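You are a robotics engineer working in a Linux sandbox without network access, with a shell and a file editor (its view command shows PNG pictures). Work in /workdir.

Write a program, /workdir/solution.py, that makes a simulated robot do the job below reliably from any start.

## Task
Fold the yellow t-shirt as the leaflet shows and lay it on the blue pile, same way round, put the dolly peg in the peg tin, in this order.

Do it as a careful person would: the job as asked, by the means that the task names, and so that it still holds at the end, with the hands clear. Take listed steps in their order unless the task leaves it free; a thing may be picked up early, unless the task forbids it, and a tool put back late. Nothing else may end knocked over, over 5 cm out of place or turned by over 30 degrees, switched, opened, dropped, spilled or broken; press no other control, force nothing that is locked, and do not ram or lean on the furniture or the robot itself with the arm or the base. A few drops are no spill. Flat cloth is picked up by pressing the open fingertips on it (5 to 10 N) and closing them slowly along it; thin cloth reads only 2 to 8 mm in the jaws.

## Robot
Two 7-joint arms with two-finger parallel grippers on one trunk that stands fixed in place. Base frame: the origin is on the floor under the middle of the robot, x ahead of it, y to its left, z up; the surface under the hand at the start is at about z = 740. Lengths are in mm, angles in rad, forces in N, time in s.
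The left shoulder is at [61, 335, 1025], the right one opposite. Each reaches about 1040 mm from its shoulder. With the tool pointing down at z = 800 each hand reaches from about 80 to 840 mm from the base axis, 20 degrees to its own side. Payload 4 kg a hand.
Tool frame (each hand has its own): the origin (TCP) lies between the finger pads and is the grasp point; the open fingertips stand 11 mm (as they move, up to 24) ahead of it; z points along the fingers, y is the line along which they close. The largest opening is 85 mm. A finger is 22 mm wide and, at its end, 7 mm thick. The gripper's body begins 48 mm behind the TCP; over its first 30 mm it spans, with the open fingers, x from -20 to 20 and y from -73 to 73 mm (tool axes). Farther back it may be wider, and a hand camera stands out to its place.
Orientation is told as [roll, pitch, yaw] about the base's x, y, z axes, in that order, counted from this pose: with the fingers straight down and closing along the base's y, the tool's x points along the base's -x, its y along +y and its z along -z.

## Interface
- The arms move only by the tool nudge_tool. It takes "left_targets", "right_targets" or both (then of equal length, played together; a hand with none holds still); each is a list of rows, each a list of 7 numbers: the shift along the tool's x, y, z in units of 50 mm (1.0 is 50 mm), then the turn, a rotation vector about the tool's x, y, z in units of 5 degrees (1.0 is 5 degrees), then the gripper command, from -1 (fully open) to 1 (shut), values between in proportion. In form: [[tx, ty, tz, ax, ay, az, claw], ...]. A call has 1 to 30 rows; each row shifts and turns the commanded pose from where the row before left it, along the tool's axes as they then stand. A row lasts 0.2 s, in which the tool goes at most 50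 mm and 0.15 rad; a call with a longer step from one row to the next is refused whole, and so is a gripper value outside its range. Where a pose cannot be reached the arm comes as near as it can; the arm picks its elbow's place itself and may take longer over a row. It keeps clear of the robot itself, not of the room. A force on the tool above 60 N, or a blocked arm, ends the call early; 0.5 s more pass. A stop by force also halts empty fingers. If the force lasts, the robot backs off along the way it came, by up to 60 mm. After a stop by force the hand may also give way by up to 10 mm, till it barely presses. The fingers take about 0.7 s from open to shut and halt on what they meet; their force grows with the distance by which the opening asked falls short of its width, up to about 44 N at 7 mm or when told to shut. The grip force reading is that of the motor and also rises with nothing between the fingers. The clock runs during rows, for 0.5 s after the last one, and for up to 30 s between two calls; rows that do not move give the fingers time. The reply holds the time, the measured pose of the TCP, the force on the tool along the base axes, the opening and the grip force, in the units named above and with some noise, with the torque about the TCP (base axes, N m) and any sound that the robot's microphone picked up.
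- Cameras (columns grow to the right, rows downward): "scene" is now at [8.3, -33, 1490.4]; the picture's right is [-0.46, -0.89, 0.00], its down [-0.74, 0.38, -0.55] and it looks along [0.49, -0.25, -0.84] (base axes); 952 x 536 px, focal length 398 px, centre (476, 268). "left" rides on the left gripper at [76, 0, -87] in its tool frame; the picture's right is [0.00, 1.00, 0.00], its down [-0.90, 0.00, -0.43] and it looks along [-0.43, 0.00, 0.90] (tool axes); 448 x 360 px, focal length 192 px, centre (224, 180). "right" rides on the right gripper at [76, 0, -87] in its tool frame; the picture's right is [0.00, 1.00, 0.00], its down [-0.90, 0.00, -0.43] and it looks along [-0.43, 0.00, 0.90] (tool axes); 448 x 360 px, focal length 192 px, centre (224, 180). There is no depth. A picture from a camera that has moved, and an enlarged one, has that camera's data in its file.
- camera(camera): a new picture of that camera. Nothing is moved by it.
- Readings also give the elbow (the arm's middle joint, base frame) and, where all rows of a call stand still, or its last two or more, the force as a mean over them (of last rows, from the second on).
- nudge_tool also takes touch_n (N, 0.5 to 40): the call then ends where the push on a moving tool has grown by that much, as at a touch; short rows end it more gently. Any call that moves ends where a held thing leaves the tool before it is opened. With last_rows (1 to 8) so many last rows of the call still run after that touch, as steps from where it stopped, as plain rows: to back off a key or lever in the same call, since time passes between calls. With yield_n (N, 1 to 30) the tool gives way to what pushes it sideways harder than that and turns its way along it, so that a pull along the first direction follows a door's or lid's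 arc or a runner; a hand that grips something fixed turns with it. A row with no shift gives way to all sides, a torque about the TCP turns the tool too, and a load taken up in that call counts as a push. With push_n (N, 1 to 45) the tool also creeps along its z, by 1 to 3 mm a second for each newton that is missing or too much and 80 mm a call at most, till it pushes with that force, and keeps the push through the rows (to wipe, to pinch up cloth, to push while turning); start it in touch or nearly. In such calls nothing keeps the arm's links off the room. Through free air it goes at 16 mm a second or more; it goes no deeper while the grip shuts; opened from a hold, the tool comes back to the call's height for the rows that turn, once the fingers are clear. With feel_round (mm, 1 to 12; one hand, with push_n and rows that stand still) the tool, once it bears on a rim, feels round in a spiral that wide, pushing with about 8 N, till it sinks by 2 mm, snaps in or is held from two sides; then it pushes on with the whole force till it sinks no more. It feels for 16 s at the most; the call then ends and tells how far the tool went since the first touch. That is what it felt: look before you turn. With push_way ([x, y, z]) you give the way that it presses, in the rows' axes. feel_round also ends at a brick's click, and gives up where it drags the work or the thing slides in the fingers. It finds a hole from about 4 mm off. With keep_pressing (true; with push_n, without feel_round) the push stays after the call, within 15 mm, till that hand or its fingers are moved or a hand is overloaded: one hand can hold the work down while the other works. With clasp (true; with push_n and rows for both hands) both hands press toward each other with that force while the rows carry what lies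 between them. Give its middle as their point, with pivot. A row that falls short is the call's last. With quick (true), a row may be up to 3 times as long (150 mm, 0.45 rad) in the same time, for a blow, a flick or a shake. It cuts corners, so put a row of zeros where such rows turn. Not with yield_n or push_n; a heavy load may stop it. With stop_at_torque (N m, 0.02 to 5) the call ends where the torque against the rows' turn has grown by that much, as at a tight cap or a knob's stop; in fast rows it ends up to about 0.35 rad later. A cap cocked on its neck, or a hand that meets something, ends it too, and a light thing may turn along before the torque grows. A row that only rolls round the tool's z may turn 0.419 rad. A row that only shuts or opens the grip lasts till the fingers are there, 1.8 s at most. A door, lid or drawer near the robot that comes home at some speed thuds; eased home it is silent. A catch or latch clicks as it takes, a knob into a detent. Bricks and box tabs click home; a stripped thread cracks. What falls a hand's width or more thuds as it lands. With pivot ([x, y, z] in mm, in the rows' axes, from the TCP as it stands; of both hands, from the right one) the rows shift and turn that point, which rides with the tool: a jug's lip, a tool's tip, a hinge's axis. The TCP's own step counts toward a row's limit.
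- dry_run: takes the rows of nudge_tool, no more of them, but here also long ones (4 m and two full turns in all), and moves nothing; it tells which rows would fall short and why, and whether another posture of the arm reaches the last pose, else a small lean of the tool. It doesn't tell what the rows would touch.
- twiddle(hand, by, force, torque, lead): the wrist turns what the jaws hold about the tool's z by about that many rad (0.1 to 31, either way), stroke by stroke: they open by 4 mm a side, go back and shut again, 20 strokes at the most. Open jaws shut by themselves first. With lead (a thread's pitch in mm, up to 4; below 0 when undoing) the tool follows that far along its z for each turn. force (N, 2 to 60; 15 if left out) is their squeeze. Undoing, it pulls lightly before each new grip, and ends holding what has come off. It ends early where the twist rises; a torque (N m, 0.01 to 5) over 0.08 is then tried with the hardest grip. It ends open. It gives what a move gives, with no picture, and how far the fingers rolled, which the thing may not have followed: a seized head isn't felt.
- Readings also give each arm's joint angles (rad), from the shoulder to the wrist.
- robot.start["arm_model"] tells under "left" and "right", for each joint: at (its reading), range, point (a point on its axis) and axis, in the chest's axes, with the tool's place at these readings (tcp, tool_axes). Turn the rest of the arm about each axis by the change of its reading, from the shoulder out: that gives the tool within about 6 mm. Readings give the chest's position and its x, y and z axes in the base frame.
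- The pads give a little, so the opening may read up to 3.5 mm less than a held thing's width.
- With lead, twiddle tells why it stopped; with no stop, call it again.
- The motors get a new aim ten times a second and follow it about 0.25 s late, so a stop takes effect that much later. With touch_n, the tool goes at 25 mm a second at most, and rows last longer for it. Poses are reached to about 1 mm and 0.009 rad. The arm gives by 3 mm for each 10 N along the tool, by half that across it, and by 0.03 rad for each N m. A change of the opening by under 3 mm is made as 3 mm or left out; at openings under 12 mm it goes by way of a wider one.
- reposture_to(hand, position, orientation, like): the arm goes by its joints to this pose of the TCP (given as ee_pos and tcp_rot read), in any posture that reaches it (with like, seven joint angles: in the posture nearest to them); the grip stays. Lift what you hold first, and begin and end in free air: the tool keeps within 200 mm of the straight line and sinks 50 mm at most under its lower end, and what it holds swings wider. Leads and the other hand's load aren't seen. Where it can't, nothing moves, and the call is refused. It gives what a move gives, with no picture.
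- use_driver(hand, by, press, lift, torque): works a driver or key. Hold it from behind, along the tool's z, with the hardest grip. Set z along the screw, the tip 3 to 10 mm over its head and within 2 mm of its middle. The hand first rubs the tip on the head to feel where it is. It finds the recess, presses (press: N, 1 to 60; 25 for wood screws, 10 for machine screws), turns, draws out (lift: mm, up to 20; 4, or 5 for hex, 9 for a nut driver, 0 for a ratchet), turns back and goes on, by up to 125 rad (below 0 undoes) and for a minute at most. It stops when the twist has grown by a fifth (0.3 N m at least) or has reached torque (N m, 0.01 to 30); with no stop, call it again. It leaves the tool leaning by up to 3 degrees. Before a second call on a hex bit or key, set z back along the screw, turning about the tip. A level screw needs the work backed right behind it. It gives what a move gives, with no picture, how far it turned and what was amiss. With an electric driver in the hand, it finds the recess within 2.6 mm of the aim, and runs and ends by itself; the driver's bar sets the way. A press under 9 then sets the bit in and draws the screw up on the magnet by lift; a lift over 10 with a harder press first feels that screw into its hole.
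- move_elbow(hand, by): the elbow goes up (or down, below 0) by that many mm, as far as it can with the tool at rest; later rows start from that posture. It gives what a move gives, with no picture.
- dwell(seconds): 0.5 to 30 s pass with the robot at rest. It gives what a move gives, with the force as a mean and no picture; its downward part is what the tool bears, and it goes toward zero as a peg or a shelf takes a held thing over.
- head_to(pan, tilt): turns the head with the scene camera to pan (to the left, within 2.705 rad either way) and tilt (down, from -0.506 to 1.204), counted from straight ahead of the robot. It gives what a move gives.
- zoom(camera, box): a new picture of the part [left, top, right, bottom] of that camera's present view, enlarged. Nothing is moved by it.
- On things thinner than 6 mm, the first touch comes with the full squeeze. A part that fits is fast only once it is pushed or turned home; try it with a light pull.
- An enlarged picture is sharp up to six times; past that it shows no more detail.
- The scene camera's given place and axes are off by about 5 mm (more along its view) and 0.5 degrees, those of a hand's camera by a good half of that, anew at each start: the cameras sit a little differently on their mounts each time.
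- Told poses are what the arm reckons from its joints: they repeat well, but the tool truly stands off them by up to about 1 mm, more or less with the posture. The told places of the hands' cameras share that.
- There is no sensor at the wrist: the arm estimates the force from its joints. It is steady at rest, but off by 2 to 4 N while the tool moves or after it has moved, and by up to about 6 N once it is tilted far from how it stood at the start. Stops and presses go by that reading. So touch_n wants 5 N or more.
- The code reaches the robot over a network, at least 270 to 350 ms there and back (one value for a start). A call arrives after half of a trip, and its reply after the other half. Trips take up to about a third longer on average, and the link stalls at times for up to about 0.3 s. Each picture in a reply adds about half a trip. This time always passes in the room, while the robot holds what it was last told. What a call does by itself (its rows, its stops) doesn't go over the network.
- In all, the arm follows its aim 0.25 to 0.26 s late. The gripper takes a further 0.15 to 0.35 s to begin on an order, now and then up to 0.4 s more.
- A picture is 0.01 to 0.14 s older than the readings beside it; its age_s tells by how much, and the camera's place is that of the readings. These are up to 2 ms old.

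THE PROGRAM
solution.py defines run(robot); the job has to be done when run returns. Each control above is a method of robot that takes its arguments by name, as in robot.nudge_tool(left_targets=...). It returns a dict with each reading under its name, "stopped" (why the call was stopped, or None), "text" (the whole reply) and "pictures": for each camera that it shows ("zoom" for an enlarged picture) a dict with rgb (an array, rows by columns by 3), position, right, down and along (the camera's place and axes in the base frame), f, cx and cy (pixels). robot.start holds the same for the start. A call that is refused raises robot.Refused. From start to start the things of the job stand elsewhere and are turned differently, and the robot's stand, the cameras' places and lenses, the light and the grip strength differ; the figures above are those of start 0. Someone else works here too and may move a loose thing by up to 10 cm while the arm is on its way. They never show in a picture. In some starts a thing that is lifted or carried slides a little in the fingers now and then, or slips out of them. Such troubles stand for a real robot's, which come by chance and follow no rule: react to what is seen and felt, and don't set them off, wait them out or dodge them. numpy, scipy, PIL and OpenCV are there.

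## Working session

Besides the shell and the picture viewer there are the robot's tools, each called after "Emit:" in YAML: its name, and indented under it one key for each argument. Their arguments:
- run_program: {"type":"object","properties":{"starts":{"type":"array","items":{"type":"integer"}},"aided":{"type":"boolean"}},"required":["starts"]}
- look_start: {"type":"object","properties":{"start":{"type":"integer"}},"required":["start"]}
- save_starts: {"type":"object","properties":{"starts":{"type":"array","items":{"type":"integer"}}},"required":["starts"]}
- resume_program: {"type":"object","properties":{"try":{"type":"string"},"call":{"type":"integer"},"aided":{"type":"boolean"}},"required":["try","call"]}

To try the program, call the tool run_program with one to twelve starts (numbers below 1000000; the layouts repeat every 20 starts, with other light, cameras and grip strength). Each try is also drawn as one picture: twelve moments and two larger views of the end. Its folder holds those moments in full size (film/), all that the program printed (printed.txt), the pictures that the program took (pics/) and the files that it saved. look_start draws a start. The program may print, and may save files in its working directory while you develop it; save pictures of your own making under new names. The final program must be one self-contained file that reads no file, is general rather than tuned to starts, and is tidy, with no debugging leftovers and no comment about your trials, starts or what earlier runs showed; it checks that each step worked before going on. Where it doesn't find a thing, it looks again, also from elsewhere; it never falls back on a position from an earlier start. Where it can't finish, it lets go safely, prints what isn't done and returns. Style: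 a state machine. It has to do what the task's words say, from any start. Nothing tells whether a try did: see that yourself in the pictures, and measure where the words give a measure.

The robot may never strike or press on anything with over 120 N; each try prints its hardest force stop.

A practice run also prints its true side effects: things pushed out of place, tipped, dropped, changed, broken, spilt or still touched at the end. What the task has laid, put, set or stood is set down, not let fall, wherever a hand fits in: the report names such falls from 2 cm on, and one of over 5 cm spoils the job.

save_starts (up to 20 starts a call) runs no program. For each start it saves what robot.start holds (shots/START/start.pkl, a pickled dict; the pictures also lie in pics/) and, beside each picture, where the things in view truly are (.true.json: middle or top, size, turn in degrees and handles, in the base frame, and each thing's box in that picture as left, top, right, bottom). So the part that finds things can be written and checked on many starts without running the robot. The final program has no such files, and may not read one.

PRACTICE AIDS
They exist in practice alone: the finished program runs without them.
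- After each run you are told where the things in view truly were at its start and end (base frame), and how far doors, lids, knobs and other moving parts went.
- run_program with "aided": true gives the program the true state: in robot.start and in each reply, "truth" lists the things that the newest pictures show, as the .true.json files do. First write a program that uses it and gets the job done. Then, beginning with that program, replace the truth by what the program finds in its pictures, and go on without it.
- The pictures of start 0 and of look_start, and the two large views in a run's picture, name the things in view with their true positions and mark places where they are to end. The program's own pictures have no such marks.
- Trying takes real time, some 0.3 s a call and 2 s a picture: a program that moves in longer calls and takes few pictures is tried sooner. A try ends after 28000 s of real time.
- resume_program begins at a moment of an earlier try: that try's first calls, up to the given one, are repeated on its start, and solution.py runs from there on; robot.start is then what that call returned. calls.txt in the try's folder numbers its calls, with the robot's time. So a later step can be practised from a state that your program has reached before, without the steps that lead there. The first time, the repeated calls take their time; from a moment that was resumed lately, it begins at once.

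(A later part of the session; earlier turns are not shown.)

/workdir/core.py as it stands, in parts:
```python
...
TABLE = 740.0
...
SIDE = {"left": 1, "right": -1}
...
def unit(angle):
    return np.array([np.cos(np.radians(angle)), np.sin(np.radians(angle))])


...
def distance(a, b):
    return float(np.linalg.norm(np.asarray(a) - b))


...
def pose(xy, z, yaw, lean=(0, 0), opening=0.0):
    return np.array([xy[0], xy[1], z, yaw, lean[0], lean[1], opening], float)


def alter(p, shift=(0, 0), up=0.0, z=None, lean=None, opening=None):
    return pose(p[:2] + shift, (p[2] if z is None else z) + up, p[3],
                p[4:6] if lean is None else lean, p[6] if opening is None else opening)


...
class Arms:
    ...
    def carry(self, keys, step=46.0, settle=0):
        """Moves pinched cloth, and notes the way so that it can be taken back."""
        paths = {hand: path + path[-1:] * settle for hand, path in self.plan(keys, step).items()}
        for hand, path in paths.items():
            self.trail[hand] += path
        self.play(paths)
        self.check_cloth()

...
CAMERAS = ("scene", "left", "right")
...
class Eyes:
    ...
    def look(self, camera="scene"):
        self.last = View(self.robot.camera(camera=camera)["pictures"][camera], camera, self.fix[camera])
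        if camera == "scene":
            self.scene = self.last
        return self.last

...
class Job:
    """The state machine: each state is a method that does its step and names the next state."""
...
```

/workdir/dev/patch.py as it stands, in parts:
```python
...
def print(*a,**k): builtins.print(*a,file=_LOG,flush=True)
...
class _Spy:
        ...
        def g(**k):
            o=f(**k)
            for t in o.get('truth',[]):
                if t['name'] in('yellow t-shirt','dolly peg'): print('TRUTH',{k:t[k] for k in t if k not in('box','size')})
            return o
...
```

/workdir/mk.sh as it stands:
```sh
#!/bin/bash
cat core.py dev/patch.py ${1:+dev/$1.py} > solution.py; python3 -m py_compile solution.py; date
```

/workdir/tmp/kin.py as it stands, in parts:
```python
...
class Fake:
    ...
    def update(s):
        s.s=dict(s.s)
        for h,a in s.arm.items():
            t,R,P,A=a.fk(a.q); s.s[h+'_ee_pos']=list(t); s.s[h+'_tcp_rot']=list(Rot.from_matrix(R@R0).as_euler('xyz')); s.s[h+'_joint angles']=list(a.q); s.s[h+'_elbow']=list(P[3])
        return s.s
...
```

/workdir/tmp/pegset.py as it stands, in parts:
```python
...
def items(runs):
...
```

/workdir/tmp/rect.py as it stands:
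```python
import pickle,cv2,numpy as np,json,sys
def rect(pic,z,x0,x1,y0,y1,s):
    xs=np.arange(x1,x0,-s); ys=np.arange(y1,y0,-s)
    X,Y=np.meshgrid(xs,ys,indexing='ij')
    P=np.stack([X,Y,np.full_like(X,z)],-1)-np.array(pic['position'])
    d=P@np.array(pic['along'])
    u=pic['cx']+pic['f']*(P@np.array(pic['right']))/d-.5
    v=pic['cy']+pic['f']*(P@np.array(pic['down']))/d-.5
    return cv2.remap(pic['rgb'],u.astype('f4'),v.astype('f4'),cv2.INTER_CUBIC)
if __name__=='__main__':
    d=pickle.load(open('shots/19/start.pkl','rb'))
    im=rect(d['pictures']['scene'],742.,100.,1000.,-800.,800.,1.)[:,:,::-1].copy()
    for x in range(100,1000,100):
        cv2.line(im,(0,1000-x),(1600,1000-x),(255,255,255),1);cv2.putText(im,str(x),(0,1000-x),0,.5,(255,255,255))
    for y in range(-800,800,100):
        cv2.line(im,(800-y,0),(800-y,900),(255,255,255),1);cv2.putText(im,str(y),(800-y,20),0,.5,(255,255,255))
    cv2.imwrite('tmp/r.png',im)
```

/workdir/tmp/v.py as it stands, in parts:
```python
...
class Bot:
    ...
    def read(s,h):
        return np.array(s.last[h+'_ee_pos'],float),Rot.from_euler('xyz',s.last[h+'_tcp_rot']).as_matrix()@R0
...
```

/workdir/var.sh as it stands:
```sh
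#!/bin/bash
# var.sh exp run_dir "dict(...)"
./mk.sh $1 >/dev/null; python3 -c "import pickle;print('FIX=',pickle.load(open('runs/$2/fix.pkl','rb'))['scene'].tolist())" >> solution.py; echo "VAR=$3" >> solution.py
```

View /workdir/tmp/a.png

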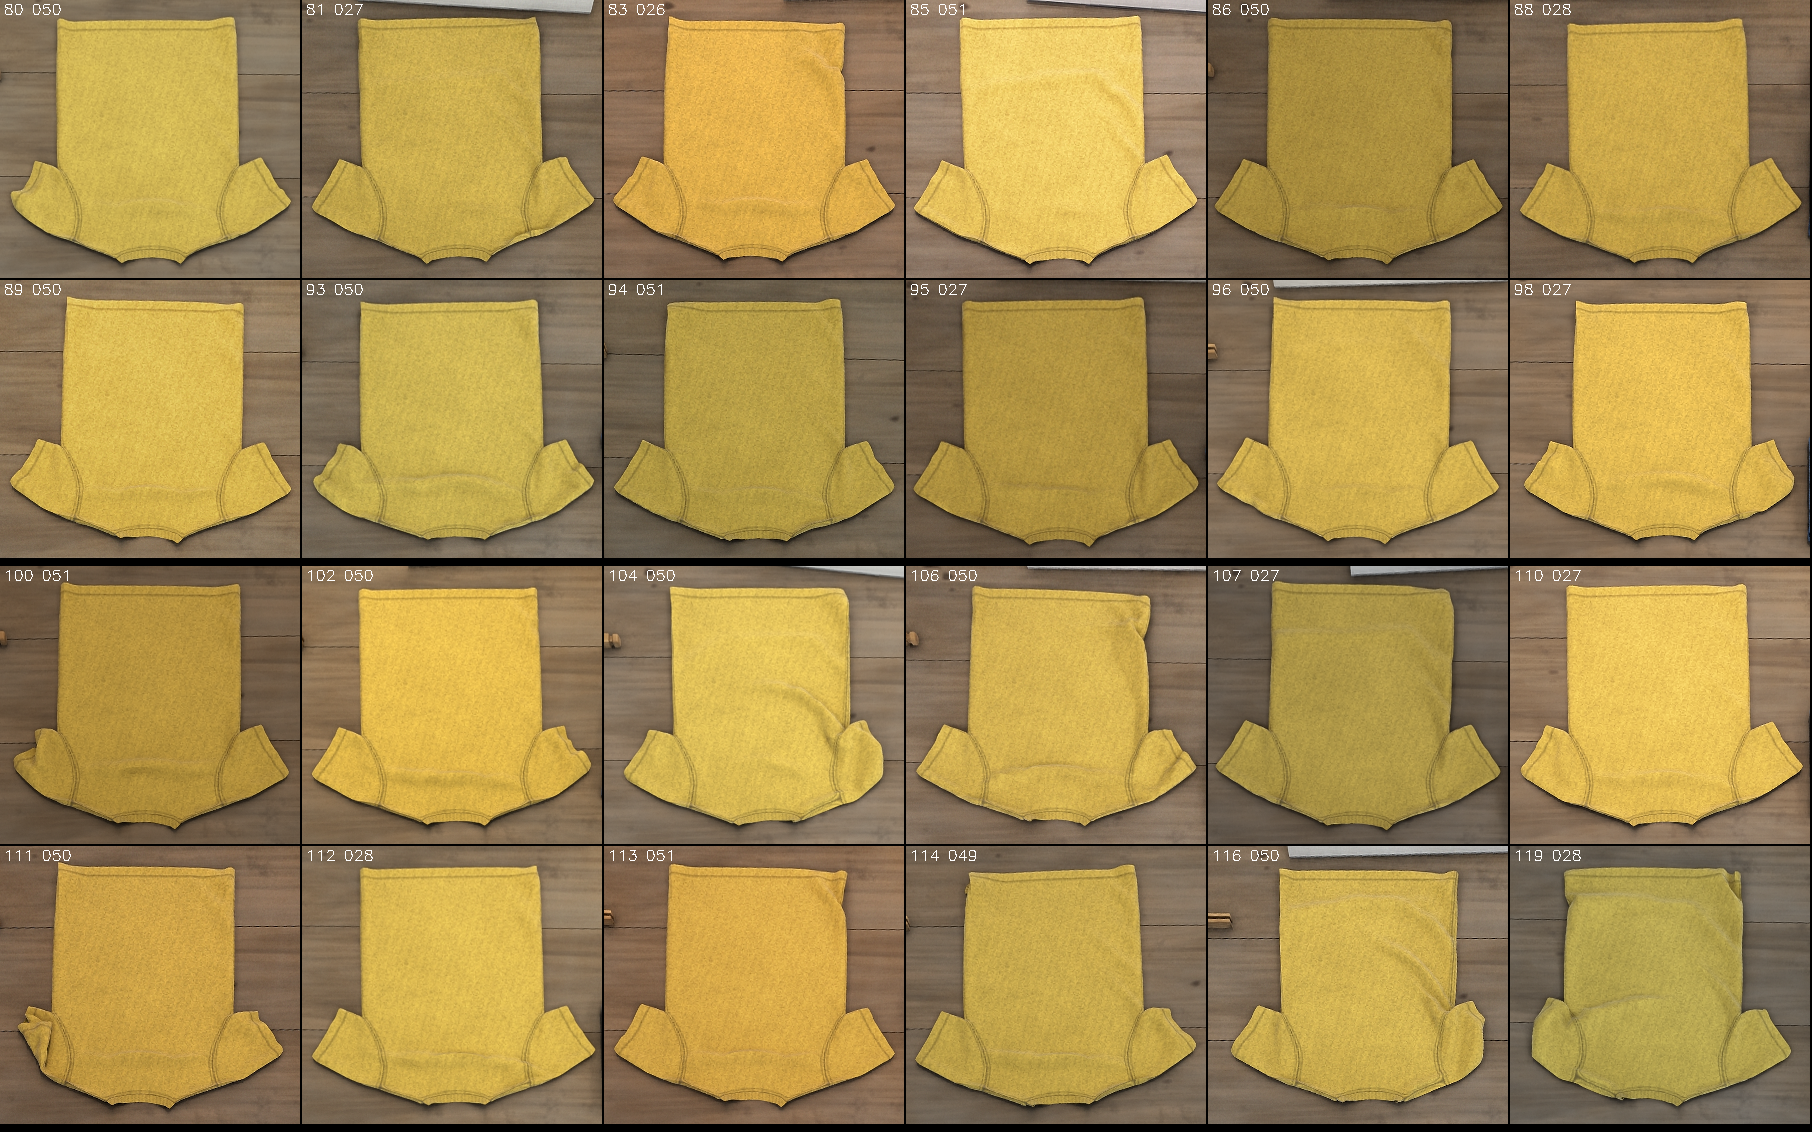

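```bash
cd /workdir && python3 tmp/top.py 020 1900 1.75 i=4 && cp tmp/a.png tmp/m0.png && python3 tmp/top.py 021 1900 1.75 i=4 100 102 104 106 107 110 111 112 114 119 && python3 -c "
import cv2,numpy as np
a,b=cv2.imread('tmp/m0.png'),cv2.imread('tmp/a.png');W=max(a.shape[1],b.shape[1])
cv2.imwrite('tmp/a.png',np.vstack([np.pad(x,((0,6),(0,W-x.shape[1]),(0,0))) for x in(a,b)]))"
```

```text
(no output)
```

View /workdir/tmp/a.png

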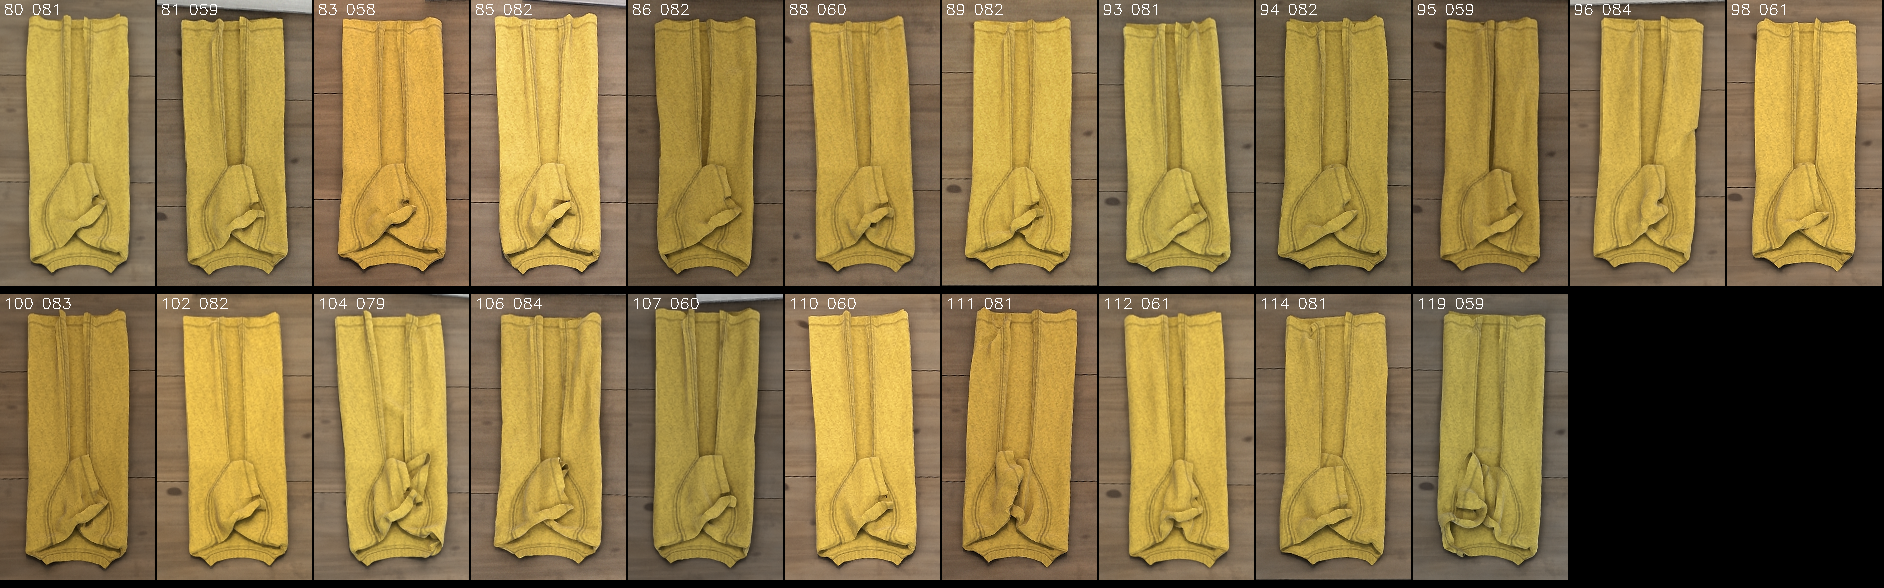

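```bash
cd /workdir && ls runs | cut -d_ -f1 | uniq -c | tr '\n' ' '; python3 tmp/top.py 015 1900 1.8 i=1; cat > tmp/turn.py <<'EOF'
import sys,glob,re,numpy as np
for run in sys.argv[1:]:
  for d in sorted(glob.glob(f'runs/{run}_start*')):
    t=open(d+'/log.txt').read()
    m=re.findall(r"TRUTH (\{'name': 'yellow.*)",t); T=eval(m[0]); c=np.array(T['own_corners'])[:,:2]; hem=(c[0]+c[1])/2; n=np.array(T['neck'][:2])
    s=t[t.index('STATE TURN_FACE'):t.index('STATE FOLD_RIGHT')]
    P=re.findall(r'^(\S+) t=.*\n +l \[([^\]]*)\].* w(\S+) g.*\n +r \[([^\]]*)\].* w(\S+) g',s,re.M)
    P=[p for p in P if p[0].startswith('carry<turn')]
    l,r=[np.array(P[-1][i].split(),float) for i in(1,3)]
    print(d[5:],'hem',hem,'ang %.0f'%np.degrees(np.arctan2(*(n-hem)[::-1])),'end x %.0f y %.0f half %.0f'%(l[0],(l[1]+r[1])/2,(l[1]-r[1])/2),'lean',l[4:6],r[4:6],'w',P[-1][2],P[-1][4],re.findall(r'^SHAPE (.*)',s,re.M))
EOF
python3 tmp/turn.py 015 020 021
```

```text
      1 002       1 003       3 004       1 005       3 006       8 007      12 008      12 009       4 010      12 011      12 012      12 013       1 014      12 015       1 016       1 017       1 018       1 019      12 020      12 021 Traceback (most recent call last):
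  File "/workdir/tmp/turn.py", line 5, in <module>
    m=re.findall(r"TRUTH (\{'name': 'yellow.*)",t); T=eval(m[0]); c=np.array(T['own_corners'])[:,:2]; hem=(c[0]+c[1])/2; n=np.array(T['neck'][:2])
                                                                             ~^^^^^^^^^^^^^^^
KeyError: 'own_corners'
```

View /workdir/tmp/a.png

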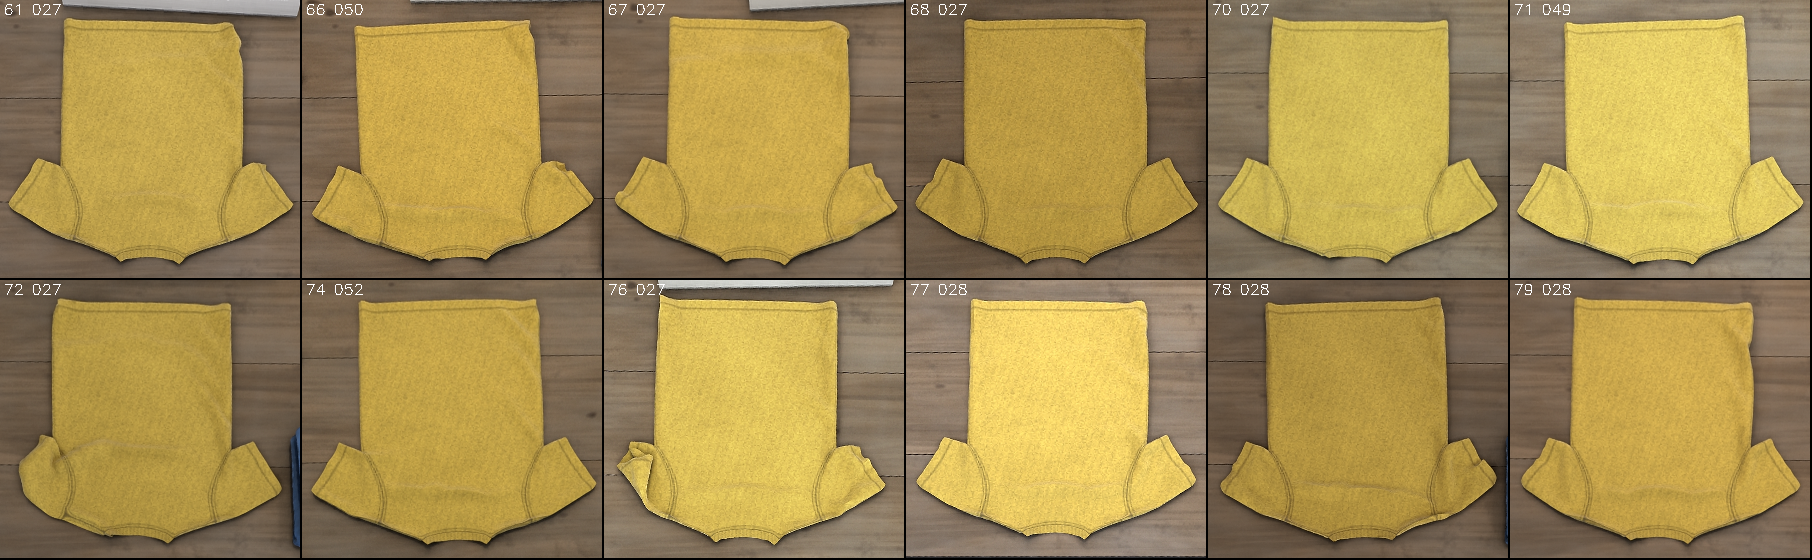

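```bash
cd /workdir && sed -i 's/^    m=re.findall.*own_corners.*$/    m=re.findall(r"TRUTH (\\{.name.: .yellow.*)",t); T=eval(m[0]); hem=np.array(T["centre"][:2]); n=np.array(T.get("neck",[0,0])[:2])/' tmp/turn.py; python3 tmp/turn.py 015 020 021 | cut -c1-170; cat dev/l1.py; sed -n 28,52p runs/021_start116/calls.txt | cut -c1-150
```

```text
015_start61 hem [472.  58.] ang 5 end x 309 y 0 half 147 lean [-16.5  -4.9] [-16.5   4.9] w 3.3 3.0 ['a -0.1 mid 6 w 324 len 437 area 150 | L 225 160 R 222 158']
015_start66 hem [469.  37.] ang -0 end x 309 y 96 half 147 lean [ -5.2 -10.2] [-20.   0.] w 3.2 3.2 ['a 2.5 mid 74 w 327 len 431 area 150 | L 229 162 R 231 161']
015_start67 hem [530.  24.] ang -3 end x 358 y 32 half 147 lean [-16.6  -2.9] [-20.   0.] w 3.1 3.1 ['a 0.5 mid 31 w 323 len 439 area 150 | L 217 160 R 216 161']
015_start68 hem [439.  69.] ang -2 end x 283 y 0 half 147 lean [-15.8  -7.4] [-15.8   7.4] w 3.3 3.3 ['a 0.1 mid 4 w 327 len 440 area 152 | L 216 162 R 226 163']
015_start70 hem [544. 108.] ang -3 end x 368 y 31 half 147 lean [-17.7  -1.9] [-20.   0.] w 3.5 3.3 ['a -0.2 mid 45 w 327 len 438 area 152 | L 224 161 R 222 162']
015_start71 hem [555. -24.] ang 9 end x 379 y 0 half 147 lean [-20.   0.] [-20.   0.] w 3.2 3.2 ['a 1.4 mid -16 w 327 len 436 area 152 | L 227 162 R 228 162']
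015_start72 hem [436.  -6.] ang -1 end x 279 y 18 half 147 lean [-14.   -9.8] [-17.3   5.4] w 2.1 3.1 ['a 0.7 mid 9 w 324 len 436 area 148 | L 201 161 R 229 162']
015_start74 hem [ 549. -119.] ang -6 end x 373 y 0 half 147 lean [-20.   0.] [-20.   0.] w 2.9 3.2 ['a 1.3 mid -18 w 325 len 436 area 151 | L 223 161 R 230 161']
015_start76 hem [458. -29.] ang 3 end x 301 y 0 half 147 lean [-16.1  -5.8] [-16.1   5.8] w 3.2 2.9 ['a -1.4 mid 16 w 326 len 441 area 149 | L 187 161 R 213 162']
015_start77 hem [420.  73.] ang -0 end x 268 y 0 half 146 lean [-15.6  -9. ] [-15.6   9. ] w 3.1 3.1 ['a 0.0 mid 5 w 325 len 437 area 151 | L 229 161 R 217 160']
015_start78 hem [497.  -7.] ang 0 end x 332 y 8 half 147 lean [-17.   -3.4] [-18.4   1.9] w 3.1 3.1 ['a 1.9 mid -15 w 326 len 435 area 152 | L 224 162 R 225 162']
015_start79 hem [483.  37.] ang 0 end x 322 y 0 half 147 lean [-16.9  -3.9] [-16.9   3.9] w 3.2 3.2 ['a 0.3 mid 3 w 327 len 437 area 151 | L 223 161 R 220 163']
020_start80 hem [542. -52.] ang 2 end x 365 y 0 half 147 lean [-20.   0.] [-20.   0.] w 3.2 3.2 ['a 0.9 mid -8 w 326 len 438 area 151 | L 216 162 R 221 162']
020_start81 hem [472.  58.] ang 5 end x 310 y 0 half 147 lean [-16.5  -4.9] [-16.5   4.9] w 3.2 3.2 ['a 1.3 mid -16 w 325 len 440 area 151 | L 220 163 R 218 162']
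020_start83 hem [578. -29.] ang -1 end x 397 y 0 half 147 lean [-20.   0.] [-20.   0.] w 3.2 3.2 ['a 0.0 mid 3 w 325 len 435 area 151 | L 221 159 R 226 161']
020_start85 hem [ 533. -109.] ang 1 end x 358 y 0 half 146 lean [-19.7  -0.4] [-19.7   0.4] w 2.9 3.2 ['a 1.3 mid -14 w 325 len 439 area 151 | L 217 162 R 218 162']
020_start86 hem [469.  37.] ang -0 end x 306 y 97 half 147 lean [ -4.8 -10.6] [-20.   0.] w 3.0 2.7 ['a -0.1 mid 104 w 328 len 437 area 152 | L 230 163 R 225 163']
020_start88 hem [439.  69.] ang -2 end x 284 y 1 half 147 lean [-15.7  -7.3] [-15.8   7.4] w 3.2 3.2 ['a 1.2 mid -9 w 326 len 435 area 151 | L 226 162 R 228 162']
020_start89 hem [483.  53.] ang -1 end x 316 y 0 half 147 lean [-16.7  -4.4] [-16.7   4.4] w 2.7 3.1 ['a -1.0 mid 15 w 325 len 437 area 151 | L 228 161 R 227 162']
020_start93 hem [440.  64.] ang 5 end x 285 y 66 half 147 lean [ -8.3 -13. ] [-20.   0.] w 2.9 3.2 ['a 1.6 mid 52 w 326 len 430 area 150 | L 227 160 R 232 161']
020_start94 hem [ 549. -119.] ang -6 end x 372 y 0 half 147 lean [-20.   0.] [-20.   0.] w 3.2 3.2 ['a 0.9 mid -13 w 325 len 431 area 151 | L 231 159 R 232 160']
020_start95 hem [466.  60.] ang 0 end x 302 y 47 half 147 lean [-11.3  -9.7] [-20.   0.] w 3.2 4.0 ['a 1.7 mid 32 w 328 len 441 area 153 | L 221 164 R 222 164']
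020_start96 hem [458. -29.] ang 3 end x 300 y 0 half 147 lean [-16.1  -5.8] [-16.1   5.8] w 3.2 2.8 ['a -1.6 mid 20 w 324 len 437 area 151 | L 225 161 R 222 161']
020_start98 hem [497.  -7.] ang 0 end x 331 y 6 half 147 lean [-17.1  -3.4] [-18.1   2.3] w 3.1 2.9 ['a 0.0 mid 2 w 324 len 435 area 150 | L 226 160 R 222 160']
021_start100 hem [542. -52.] ang 2 end x 368 y 0 half 147 lean [-20.   0.] [-20.   0.] w 2.9 3.2 ['a -0.6 mid 10 w 328 len 436 area 150 | L 216 162 R 225 163']
021_start102 hem [435.   1.] ang 2 end x 278 y 17 half 147 lean [-14.1  -9.9] [-17.1   5.8] w 3.2 3.2 ['a 1.8 mid 1 w 327 len 431 area 150 | L 229 162 R 227 162']
021_start104 hem [452. -47.] ang -1 end x 296 y 0 half 147 lean [-16.   -6.3] [-16.    6.3] w 2.9 2.0 ['a 0.7 mid -0 w 322 len 431 area 147 | L 231 161 R 208 161']
021_start106 hem [469.  37.] ang -0 end x 306 y 94 half 147 lean [ -5.4 -10.5] [-20.   0.] w 3.3 2.6 ['a -0.0 mid 103 w 322 len 430 area 148 | L 233 159 R 220 163']
021_start107 hem [530.  24.] ang -3 end x 356 y 31 half 147 lean [-16.6  -3. ] [-20.   0.] w 3.3 3.3 ['a -0.9 mid 41 w 324 len 436 area 150 | L 224 163 R 219 161']
021_start110 hem [544. 108.] ang -3 end x 367 y 31 half 147 lean [-17.7  -1.9] [-20.   0.] w 3.2 3.2 ['a 1.3 mid 18 w 328 len 434 area 153 | L 228 163 R 232 163']
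021_start111 hem [555. -24.] ang 9 end x 380 y 0 half 147 lean [-20.   0.] [-20.   0.] w 3.2 3.2 ['a -1.2 mid 14 w 326 len 435 area 147 | L 188 160 R 224 161']
021_start112 hem [436.  -6.] ang -1 end x 282 y 19 half 147 lean [-13.8  -9.7] [-17.5   4.9] w 3.2 3.2 ['a 1.6 mid 6 w 326 len 427 area 150 | L 235 162 R 234 162']
021_start113 hem [440.  63.] ang 5 end x 285 y 67 half 147 lean [ -8.2 -13. ] [-20.   0.] w 3.2 3.2 ['a 0.8 mid 68 w 326 len 436 area 151 | L 229 160 R 228 160']
021_start114 hem [ 549. -119.] ang -6 end x 372 y 0 half 147 lean [-20.   0.] [-20.   0.] w 3.7 3.1 ['a 0.6 mid -5 w 321 len 430 area 151 | L 235 157 R 232 157']
021_start116 hem [458. -29.] ang 2 end x 300 y 0 half 147 lean [-16.1  -5.8] [-16.1   5.8] w 3.3 2.0 ['a 0.2 mid 13 w 323 len 425 area 147 | L 233 162 R 204 162']
021_start119 hem [483.  37.] ang 0 end x 319 y 0 half 147 lean [-17.  -4.] [-17.   4.] w 1.9 2.8 ['a -1.4 mid 16 w 319 len 432 area 146 | L 205 163 R 226 156']
def run(robot):
    globals().update(VAR); job=resumed(robot,FIX); job.lay_on_pile(); job.check_pile(); job.eyes.look_closely(job.pile.centre+(60,0),200)
    builtins.print(*[l for l in open('log.txt') if l.startswith(('NECK','Not'))])
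28 43.8 s camera
29 44.4 s camera
30 47.2 s nudge_tool
31 50.8 s nudge_tool
32 52.0 s nudge_tool
33 56.8 s nudge_tool
34 62.5 s nudge_tool
35 66.0 s nudge_tool
36 67.4 s nudge_tool
37 73.1 s reposture_to
38 78.8 s reposture_to
39 79.2 s zoom
40 80.1 s zoom
41 84.5 s nudge_tool
42 84.9 s camera
43 88.1 s nudge_tool
44 91.6 s nudge_tool
45 92.7 s nudge_tool
46 97.5 s nudge_tool
47 100.5 s nudge_tool
48 105.0 s nudge_tool
49 113.3 s reposture_to
50 114.6 s reposture_to
51 115.0 s zoom
52 117.9 s nudge_tool
```

```bash
cd /workdir && cat > tmp/wid.py <<'EOF'
import sys,glob,re,numpy as np
for run in sys.argv[1:]:
  for d in sorted(glob.glob(f'runs/{run}_start*')):
    t=open(d+'/log.txt').read(); o=d[5:].replace('_start',' ')
    for part in t.split('STATE ')[1:]:
        if not part.startswith(('TURN','FOLD','LAY')): continue
        P=re.findall(r'^(\S+) t=.*\n +l \[([^\]]*)\].* w(\S+) g.*\n +r \[([^\]]*)\].* w(\S+) g',part,re.M)
        P=[p for p in P if p[0].startswith(('carry','pinch'))]
        if not part.startswith('TURN'): P=P[1:2]+P[-1:]
        o+=' | '+' '.join(p[2] for p in P)+' / '+' '.join(p[4] for p in P)
    print(o)
EOF
python3 tmp/wid.py 015 020 021; grep -n "STATE TURN" -A32 runs/021_start116/log.txt | grep -v TRUTH | cut -c1-150 | tail -22
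```

```text
015 61 | 3.7 3.7 3.3 3.3 / 3.3 3.3 3.3 3.0 | 3.0 3.0 / 2.2 2.2 | 2.2 2.2 / 3.0 3.0 | 3.7 3.7 / 3.0 3.0 | 6.7 7.0 / 6.7 6.7
015 66 | 3.7 3.7 3.2 3.2 / 3.7 3.7 3.2 3.2 | 2.8 2.8 / 3.2 3.2 | 2.8 2.8 / 2.8 2.8 | 3.7 3.7 / 3.2 3.2 | 4.8 4.4 / 7.1 6.9
015 67 | 3.6 3.6 3.1 3.1 / 3.6 3.6 3.1 3.1 | 2.9 2.3 / 3.1 3.1 | 3.1 3.1 / 2.9 2.9 | 3.6 3.6 / 3.1 3.1 | 6.8 7.3 / 6.0 5.7
015 68 | 3.9 3.6 3.6 3.3 / 3.9 3.6 3.6 3.3 | 2.7 2.7 / 2.4 2.4 | 3.3 3.3 / 2.7 2.7 |  /  |  /  |  / 
015 70 | 7.7 3.5 3.5 3.5 / 3.5 3.5 3.3 3.3 | 2.9 2.9 / 3.3 3.3 | 3.5 3.5 / 2.9 2.9 | 3.3 3.3 / 2.4 2.4 | 7.9 7.9 / 7.7 7.7
015 71 | 4.0 3.5 3.5 3.2 / 3.5 3.5 3.5 3.2 | 2.8 2.8 / 2.5 2.5 | 3.5 3.5 / 2.8 2.8 | 2.8 2.8 / 5.2 3.5 | 6.8 7.2 / 7.2 7.2
015 72 | 2.3 2.3 2.1 2.1 / 3.6 3.6 3.6 3.1 | 2.9 2.9 / 3.1 3.1 | 2.3 2.3 / 2.3 2.3 | 3.1 2.9 / 2.9 2.9 | 7.5 7.5 / 6.5 6.8
015 74 | 3.2 3.2 3.2 2.9 / 3.6 3.2 3.2 3.2 | 2.9 2.3 / 2.0 2.0 | 4.0 4.0 / 2.9 2.9 | 2.9 3.2 / 4.0 3.6 | 4.4 2.9 / 6.8 6.4
015 76 | 3.5 3.5 3.2 3.2 / 3.2 3.2 3.2 2.9 | 2.9 2.4 / 2.4 2.4 | 3.2 3.2 / 2.4 2.4 | 2.9 2.9 / 2.9 2.9 | 7.2 6.7 / 6.1 5.6
015 77 | 3.8 3.5 3.5 3.1 / 3.8 3.5 3.5 3.1 | 2.8 2.8 / 3.1 3.1 | 2.4 2.4 / 2.8 2.8 | 2.4 2.4 / 3.1 3.1 | 8.0 8.4 / 7.7 8.0
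015 78 | 3.6 3.6 3.1 3.1 / 3.6 3.6 3.1 3.1 | 2.8 2.8 / 3.1 3.1 | 3.6 3.1 / 2.8 2.8 | 3.6 3.6 / 3.9 3.9 | 6.4 6.4 / 7.3 7.6
015 79 | 6.4 3.6 3.6 3.2 / 6.8 3.6 3.6 3.2 | 2.8 2.8 / 2.8 2.8 | 3.2 2.8 / 2.8 3.2 | 3.2 3.2 / 6.4 4.0 | 6.8 6.8 / 7.2 7.2
020 80 | 3.6 3.6 3.2 3.2 / 3.6 3.6 3.2 3.2 | 2.8 2.4 / 2.4 2.4 | 3.6 3.2 / 2.8 2.8 | 2.8 2.8 / 2.4 2.4 | 6.8 6.8 / 7.2 7.6
020 81 | 5.2 4.8 3.2 3.2 / 4.0 4.0 3.6 3.2 | 2.8 2.8 / 3.6 3.6 | 3.6 3.2 / 2.8 2.8 | 3.2 3.2 / 2.8 2.8 | 8.0 8.0 / 7.6 8.0
020 83 | 5.6 3.5 3.2 3.2 / 4.0 3.5 3.5 3.2 | 2.9 2.9 / 3.2 3.2 | 3.5 3.5 / 2.9 2.9 | 2.9 2.9 / 2.9 2.9 | 6.7 6.7 / 7.2 7.2
020 85 | 3.2 3.2 3.2 2.9 / 3.5 3.2 3.2 3.2 | 2.9 2.9 / 2.4 2.4 | 2.4 2.4 / 2.9 2.9 | 3.2 3.2 / 2.9 2.9 | 7.2 7.2 / 7.7 7.7
020 86 | 3.4 3.4 3.4 3.0 / 3.0 3.0 3.0 2.7 | 2.7 2.7 / 3.0 3.0 | 2.3 2.3 / 2.7 2.7 | 3.0 2.7 / 2.7 2.7 | 6.5 6.5 / 7.2 7.2
020 88 | 3.6 3.2 3.2 3.2 / 3.6 3.6 3.2 3.2 | 2.8 2.8 / 2.4 2.4 | 2.4 2.4 / 2.8 2.8 | 3.2 3.2 / 6.8 6.4 | 7.6 7.6 / 6.8 7.2
020 89 | 6.3 3.1 3.1 2.7 / 4.0 3.6 3.6 3.1 | 2.7 2.7 / 3.6 3.1 | 3.1 3.1 / 2.7 2.7 | 6.3 3.6 / 3.1 3.1 | 7.6 7.1 / 6.3 6.3
020 93 | 3.2 3.2 3.2 2.9 / 3.6 3.6 3.2 3.2 | 2.9 2.3 / 2.3 2.3 | 3.2 3.2 / 2.9 2.9 | 3.2 3.2 / 2.9 2.9 | 7.2 7.2 / 6.8 6.8
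020 94 | 6.9 4.1 3.6 3.2 / 4.1 4.1 3.6 3.2 | 2.8 2.8 / 3.2 3.2 | 2.8 2.8 / 2.8 2.8 | 6.0 5.6 / 2.4 2.4 | 8.8 / 8.0 | 8.4 / 8.0 | 8.0 / 8.0 | 8.4 / 8.0
020 95 | 3.6 3.6 3.2 3.2 / 4.8 4.4 4.0 4.0 | 2.8 2.8 / 3.2 3.2 | 2.8 2.4 / 2.8 2.8 | 4.0 4.0 / 3.2 3.2 | 7.6 8.0 / 7.2 7.6
020 96 | 3.7 3.2 3.2 3.2 / 3.2 3.2 3.2 2.8 | 2.8 2.8 / 2.3 2.3 | 3.2 3.2 / 2.3 2.3 | 3.7 3.2 / 2.8 2.8 | 6.9 6.4 / 7.1 7.1
020 98 | 3.6 3.6 3.1 3.1 / 5.7 3.1 3.1 2.9 | 2.9 2.9 / 2.3 2.3 | 3.1 3.1 / 2.9 2.9 | 3.1 3.1 / 2.3 2.3 | 8.1 8.3 / 7.3 7.3
021 100 | 3.6 3.6 3.2 2.9 / 4.0 4.0 3.6 3.2 | 3.2 3.2 / 3.2 3.2 | 3.2 2.9 / 2.9 2.9 | 8.4 8.4 / 3.2 3.2 | 6.8 6.8 / 6.8 6.8
021 102 | 3.6 3.6 3.2 3.2 / 3.6 3.6 3.6 3.2 | 2.8 2.8 / 3.6 3.2 | 2.8 2.4 / 2.8 2.8 | 3.2 3.2 / 3.2 3.2 | 6.8 6.4 / 7.2 7.2
021 104 | 3.3 3.3 3.3 2.9 / 2.0 2.0 2.0 2.0 | 2.4 2.4 / 3.3 3.3 | 3.3 2.9 / 2.9 2.9 | 3.3 3.3 / 2.9 2.9 | 7.3 7.3 / 6.8 6.8
021 106 | 3.3 3.3 3.3 3.3 / 3.3 3.3 3.3 2.6 | 2.3 2.3 / 2.3 2.3 | 2.3 2.3 / 2.3 2.3 | 3.3 3.3 / 7.9 4.0 | 7.6 7.6 / 6.9 6.9
021 107 | 7.2 3.6 3.3 3.3 / 3.9 3.6 3.6 3.3 | 2.7 2.7 / 3.3 3.3 | 2.7 2.7 / 2.7 2.7 | 3.9 3.6 / 2.7 2.7 | 7.5 7.2 / 7.2 7.2
021 110 | 3.2 3.2 3.2 3.2 / 3.5 3.5 3.2 3.2 | 2.9 2.9 / 3.2 3.2 | 3.2 3.2 / 2.9 2.4 | 3.2 3.2 / 3.2 3.2 | 7.7 7.2 / 6.7 6.7
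021 111 | 3.7 3.7 3.2 3.2 / 3.7 3.7 3.2 3.2 | 2.8 2.8 / 3.2 3.2 | 2.8 2.8 / 3.2 3.2 | 3.9 3.9 / 2.3 2.3 | 7.6 7.1 / 7.1 7.1
021 112 | 3.6 3.6 3.6 3.2 / 3.6 3.6 3.2 3.2 | 2.8 2.8 / 3.6 3.2 | 2.8 2.8 / 2.8 2.8 | 8.0 3.6 / 2.8 2.8 | 6.8 6.8 / 6.8 6.8
021 113 | 5.5 3.2 3.2 3.2 / 3.7 3.2 3.2 3.2 | 2.8 2.8 / 3.2 3.2 |  /  |  /  |  /  |  / 
021 114 | 4.0 3.7 3.7 3.7 / 3.7 3.7 3.1 3.1 | 2.8 2.8 / 2.8 2.5 | 2.8 2.8 / 2.8 2.5 | 3.7 3.7 / 2.5 2.5 | 7.1 6.8 / 7.8 7.8
021 116 | 3.3 3.3 3.3 3.3 / 2.3 2.0 2.0 2.0 | 2.6 2.6 / 3.3 3.3 |  /  | 2.3 2.3 / 2.6 2.6 | 2.3 2.3 / 3.3 3.3 | 6.9 6.3 / 7.3 7.3
021 119 | 2.5 2.5 1.9 1.9 / 3.7 3.7 3.1 2.8 | 2.8 2.8 / 2.8 2.8 | 2.5 2.5 / 2.5 2.5 | 3.1 3.1 / 2.8 2.8 | 7.8 7.8 / 7.8 7.1
55-    r [ 629.2 -160.9  850.  -110.9    0.     0.    38. ] tip[ 630.9 -162.2  849.9] F[0.3, 1.2, 0.0] w38.0 g0.1 j[0.24, 0.83, -0.09, 1.17, 0.06, 1.1
62-turn_face_down t=47.2 real=66 
63-    l [615.9 118.8 743.  116.1   0.    0.   38. ] tip[615.6 118.7 743. ] F[-0.1, -1.6, -0.3] w37.6 g0.0 j[0.33, 0.96, -0.06, 1.25, 0.06, 0.93, 0.71
64-    r [ 628.4 -162.1  743.  -111.1    0.     0.    38. ] tip[ 627.5 -162.9  742.5] F[0.0, 0.2, -0.4] w38.0 g0.1 j[0.26, 0.96, -0.06, 1.27, 0.07, 0.
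65-pinch<turn_face_down t=50.8 real=98 
66-    l [615.9 118.8 743.  116.1   0.    0.    0. ] tip[616.  115.7 742.5] F[-1.2, -2.1, 6.9] w3.3 g40.4 j[0.33, 0.96, -0.07, 1.26, 0.06, 0.92, 0.72]
67-    r [ 628.4 -162.1  743.  -111.1    0.     0.     0. ] tip[ 630.4 -160.2  742.4] F[-2.6, 1.9, 7.1] w2.3 g34.8 j[0.25, 0.96, -0.07, 1.26, 0.06, 0.
68-carry<pinch<turn_face_down t=52.0 real=119 
69-    l [615.9 118.8 752.  116.1   0.    0.    0. ] tip[615.1 121.3 746.6] F[-0.2, -1.3, -0.6] w3.3 g39.9 j[0.33, 0.95, -0.06, 1.27, 0.06, 0.92, 0.71
70-    r [ 628.4 -162.1  752.  -111.1    0.     0.     0. ] tip[ 626.3 -163.   746. ] F[-0.4, 2.0, -0.1] w2.0 g35.5 j[0.26, 0.95, -0.06, 1.28, 0.07, 0
71-carry<turn_face_down t=56.8 real=196 
72-    l [ 735.2  146.6 1175.    90.   -60.    -5.     0. ] tip[ 735.4  144.8 1175.2] F[-1.6, -1.5, 0.5] w3.3 g38.9 j[0.53, 0.33, 0.06, 1.5, 0.98, 0.5
73-    r [ 735.2 -146.6 1175.   -90.   -60.     5.     0. ] tip[ 737.4 -146.2 1173.7] F[-2.3, 0.7, 0.1] w2.0 g34.4 j[0.51, 0.33, 0.04, 1.5, 0.98, 0.57
74-carry<turn_face_down t=62.5 real=271 
75-    l [300.2 146.6 750.   90.  -16.1  -5.8   0. ] tip[302.  146.2 748.7] F[1.3, -1.1, 0.7] w3.3 g39.5 j[1.1, 0.57, 0.18, 2.46, 1.38, 0.2, -0.76] 
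76-    r [ 300.2 -146.6  750.   -90.   -16.1    5.8    0. ] tip[ 302.1 -143.5  748.5] F[-0.3, 2.3, 0.6] w2.0 g34.4 j[1.09, 0.57, 0.16, 2.46, 1.42, 0.2
77-move_roughly<release<_rel t=66.0 real=287 
78-    l [300.2 146.6 860.   90.  -16.1  -5.8  30. ] tip[300.5 146.7 860.4] F[-2.1, -0.3, -0.5] w30.0 g0.1 j[0.45, 0.26, -0.61, 2.32, 0.72, 0.69, -0.0
79-    r [ 300.2 -146.6  860.   -90.   -16.1    5.8   30. ] tip[ 299.7 -146.2  859.8] F[-1.1, 0.1, -0.5] w30.0 g0.0 j[0.45, 0.26, -0.62, 2.32, 0.74, 0
80-move_roughly<withdraw<turn_face_down t=67.4 real=288 
81-    l [300.2 226.6 880.   90.  -15.8  -6.2  30. ] tip[300.3 226.6 879.2] F[-1.2, -1.6, -0.3] w30.0 g0.1 j[0.18, 0.04, -0.57, 2.44, 0.53, 0.59, 0.39
82-    r [ 300.2 -226.6  880.   -90.   -15.8    6.2   30. ] tip[ 299.7 -226.4  879.6] F[-0.9, 0.9, 0.2] w30.0 g0.1 j[0.16, 0.04, -0.6, 2.44, 0.54, 0.5
```

```bash
cd /workdir && sed -n 26,40p runs/021_start111/calls.txt; grep -n "STATE TURN" -A32 runs/021_start111/log.txt | grep -v TRUTH | cut -c1-110 | tail -22 | head -16; cat > dev/t1.py <<'EOF'
def run(robot):
    globals().update(VAR); robot.start.setdefault('pictures',{})
    for h in SIDE: robot.start['pictures'].setdefault(h,dict(right=[1,0,0],down=[0,1,0],along=[0,0,1],position=[0,0,0],cx=0,cy=0))
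    job=Job(_Spy(robot)); job.eyes.fix['scene']=np.array(FIX); arms=job.arms; eyes=job.eyes
    for h in SIDE: arms.now[h][6]=0
    arms.trail={h:[arms.now[h]] for h in SIDE}
    x,y=PLACE; half=distance(arms.now["left"][:2], arms.now["right"][:2]) / 2 + 6
    def both(*keys):
        return {hand: [pose((x + ahead, y + left + side * half), TABLE + height, side * 90, (-pitch, -side * roll))
                       for ahead, left, height, pitch, roll in keys] for hand, side in SIDE.items()}
    def snap():
        for c in CAMERAS: eyes.look(c)
    swing = both((300, ASIDE, 300, 20, 5), (350, 0, 435, 45, 5), (490, 0, 435, 60, 5))
    arms.carry({hand: [alter(arms.now[hand], 25 * unit(ANG), up=50)] + swing[hand] for hand in SIDE}, step=42)
    for k in((445, 0, 385, 55, 5), (250, 0, 195, 35, 5), (150,0,100,26,3.5),(110,0,60,22,3),(85, 0, 35, 20, 2.5), (55, 0, 10, 20, 0)):
        arms.carry(both(k),step=30); snap()
EOF
```

```text
26 42.6 s nudge_tool
27 43.0 s camera
28 43.5 s camera
29 44.0 s camera
30 47.4 s nudge_tool
31 51.9 s nudge_tool
32 53.7 s nudge_tool
33 58.7 s nudge_tool
34 64.1 s nudge_tool
35 67.5 s nudge_tool
36 68.9 s nudge_tool
37 73.5 s reposture_to
38 78.2 s reposture_to
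39 78.7 s zoom
40 79.5 s zoom
54-    r [ 737.6 -133.8  850.  -104.3   -1.9   -0.6   38. ] tip[ 736.6 -134.1  850.6] F[-0.1, -0.7, 1.5] w38.0
61-turn_face_down t=47.4 real=68 
62-    l [694.1 141.1 743.  122.5   0.    0.   38. ] tip[694.4 141.1 743.8] F[1.1, -0.3, 1.4] w38.9 g0.0 j[0.2
63-    r [ 739.5 -136.5  743.  -104.4    0.     0.    38. ] tip[ 741.2 -135.8  745.2] F[1.1, 0.2, -0.4] w38.0 
64-pinch<turn_face_down t=51.9 real=124 
65-    l [694.1 141.1 743.  122.5   0.    0.    0. ] tip[695.3 139.3 742.9] F[2.3, -0.5, 7.7] w3.7 g31.4 j[0.2
66-    r [ 739.5 -136.5  743.  -104.4    0.     0.     0. ] tip[ 740.5 -135.2  742.8] F[-2.0, 3.1, 7.4] w3.7 g
67-carry<pinch<turn_face_down t=53.7 real=169 
68-    l [694.1 141.1 752.  122.5   0.    0.    0. ] tip[693.1 143.2 747.2] F[4.1, 0.2, 1.8] w3.7 g30.8 j[0.28
69-    r [ 739.5 -136.5  752.  -104.4    0.     0.     0. ] tip[ 738.4 -138.3  744. ] F[1.1, 0.7, 2.6] w3.7 g3
70-carry<turn_face_down t=58.7 real=271 
71-    l [ 814.8  146.6 1175.    90.   -60.    -5.     0. ] tip[ 815.7  144.9 1174.4] F[0.6, -5.1, 4.1] w3.2 g
72-    r [ 814.8 -146.6 1175.   -90.   -60.     5.     0. ] tip[ 816.2 -145.8 1174. ] F[2.7, 4.6, 1.1] w3.2 g2
73-carry<turn_face_down t=64.1 real=349 
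74-    l [379.8 146.6 750.   90.  -20.    0.    0. ] tip[380.2 145.7 749.7] F[2.2, -2.4, 3.8] w3.2 g30.0 j[1.2
75-    r [ 379.8 -146.6  750.   -90.   -20.     0.     0. ] tip[ 379.7 -146.2  749.6] F[4.3, 2.9, 2.6] w3.2 g2
```

```bash
cd /workdir && ./var.sh t1 021_start111 "dict(PLACE=(324.8,0),ASIDE=-30,ANG=189)"; tail -2 solution.py
```

```text
FIX= [1.0827144765317311, 1.5517802274146744, -3.2463932422771546, -0.18872426698334438, -0.3915001942326508, 0.1737134758483803]
VAR=dict(PLACE=(324.8,0),ASIDE=-30,ANG=189)
```

Emit:
resume_program:
  try: "021_start111"
  call: 32
  aided: true

```text
start 111: the program ran to its end; ended at 77 s after 25 calls; force stops 0; side effects: picker tee is still touched; picture: runs/022_start111/film.png
truly, at the start (base frame, mm): yellow t-shirt middle [555.0, -24.0, 742.0], its own corners (two of the hem, then the upper outer ends) [[299.0, 102.0, 742.0], [354.0, -226.0, 742.0], [709.0, -254.0, 743.0], [627.0, 244.0, 743.0]], the middle of its top edge [755.0, 9.0, 742.0], 100% lying open; dolly peg middle [468.0, 287.0, 748.0], turned -115.0 degrees; peg tin top [665.0, -450.0, 744.0], turned -90.0 degrees; folded blue t-shirt middle [473.0, -412.0, 771.0], turned -78.0 degrees; folded blue t-shirt middle [472.0, -403.0, 750.0], turned -81.0 degrees; peg tin middle [665.0, -450.0, 757.0], turned -90.0 degrees
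truly, at the end (base frame, mm): yellow t-shirt middle [528.0, 1.0, 744.0], its own corners (two of the hem, then the upper outer ends) [[750.0, 161.0, 745.0], [748.0, -160.0, 742.0], [428.0, -250.0, 747.0], [424.0, 252.0, 747.0]], the middle of its top edge [367.0, -1.0, 775.0], 94% lying open; dolly peg middle [661.0, 308.0, 748.0], turned -90.0 degrees; folded blue t-shirt middle [472.0, -403.0, 750.0], turned -81.0 degrees; folded blue t-shirt middle [473.0, -412.0, 771.0], turned -78.0 degrees; peg tin middle [665.0, -450.0, 757.0], turned -90.0 degrees
```

```bash
cd /workdir && python3 -c "
import cv2,numpy as np,glob
d='runs/022_start111/pics/'
S=sorted(glob.glob(d+'*scene.png'))[-6:];L=sorted(glob.glob(d+'*left.png'))[-6:];R=sorted(glob.glob(d+'*right.png'))[-6:]
r=lambda fs,f:np.hstack([cv2.resize(f(cv2.imread(x)),(316,254)) for x in fs])
cv2.imwrite('tmp/a.png',np.vstack([r(S,lambda i:i[60:460,200:700]),r(L,lambda i:i),r(R,lambda i:i)]))"
```

```text
(no output)
```

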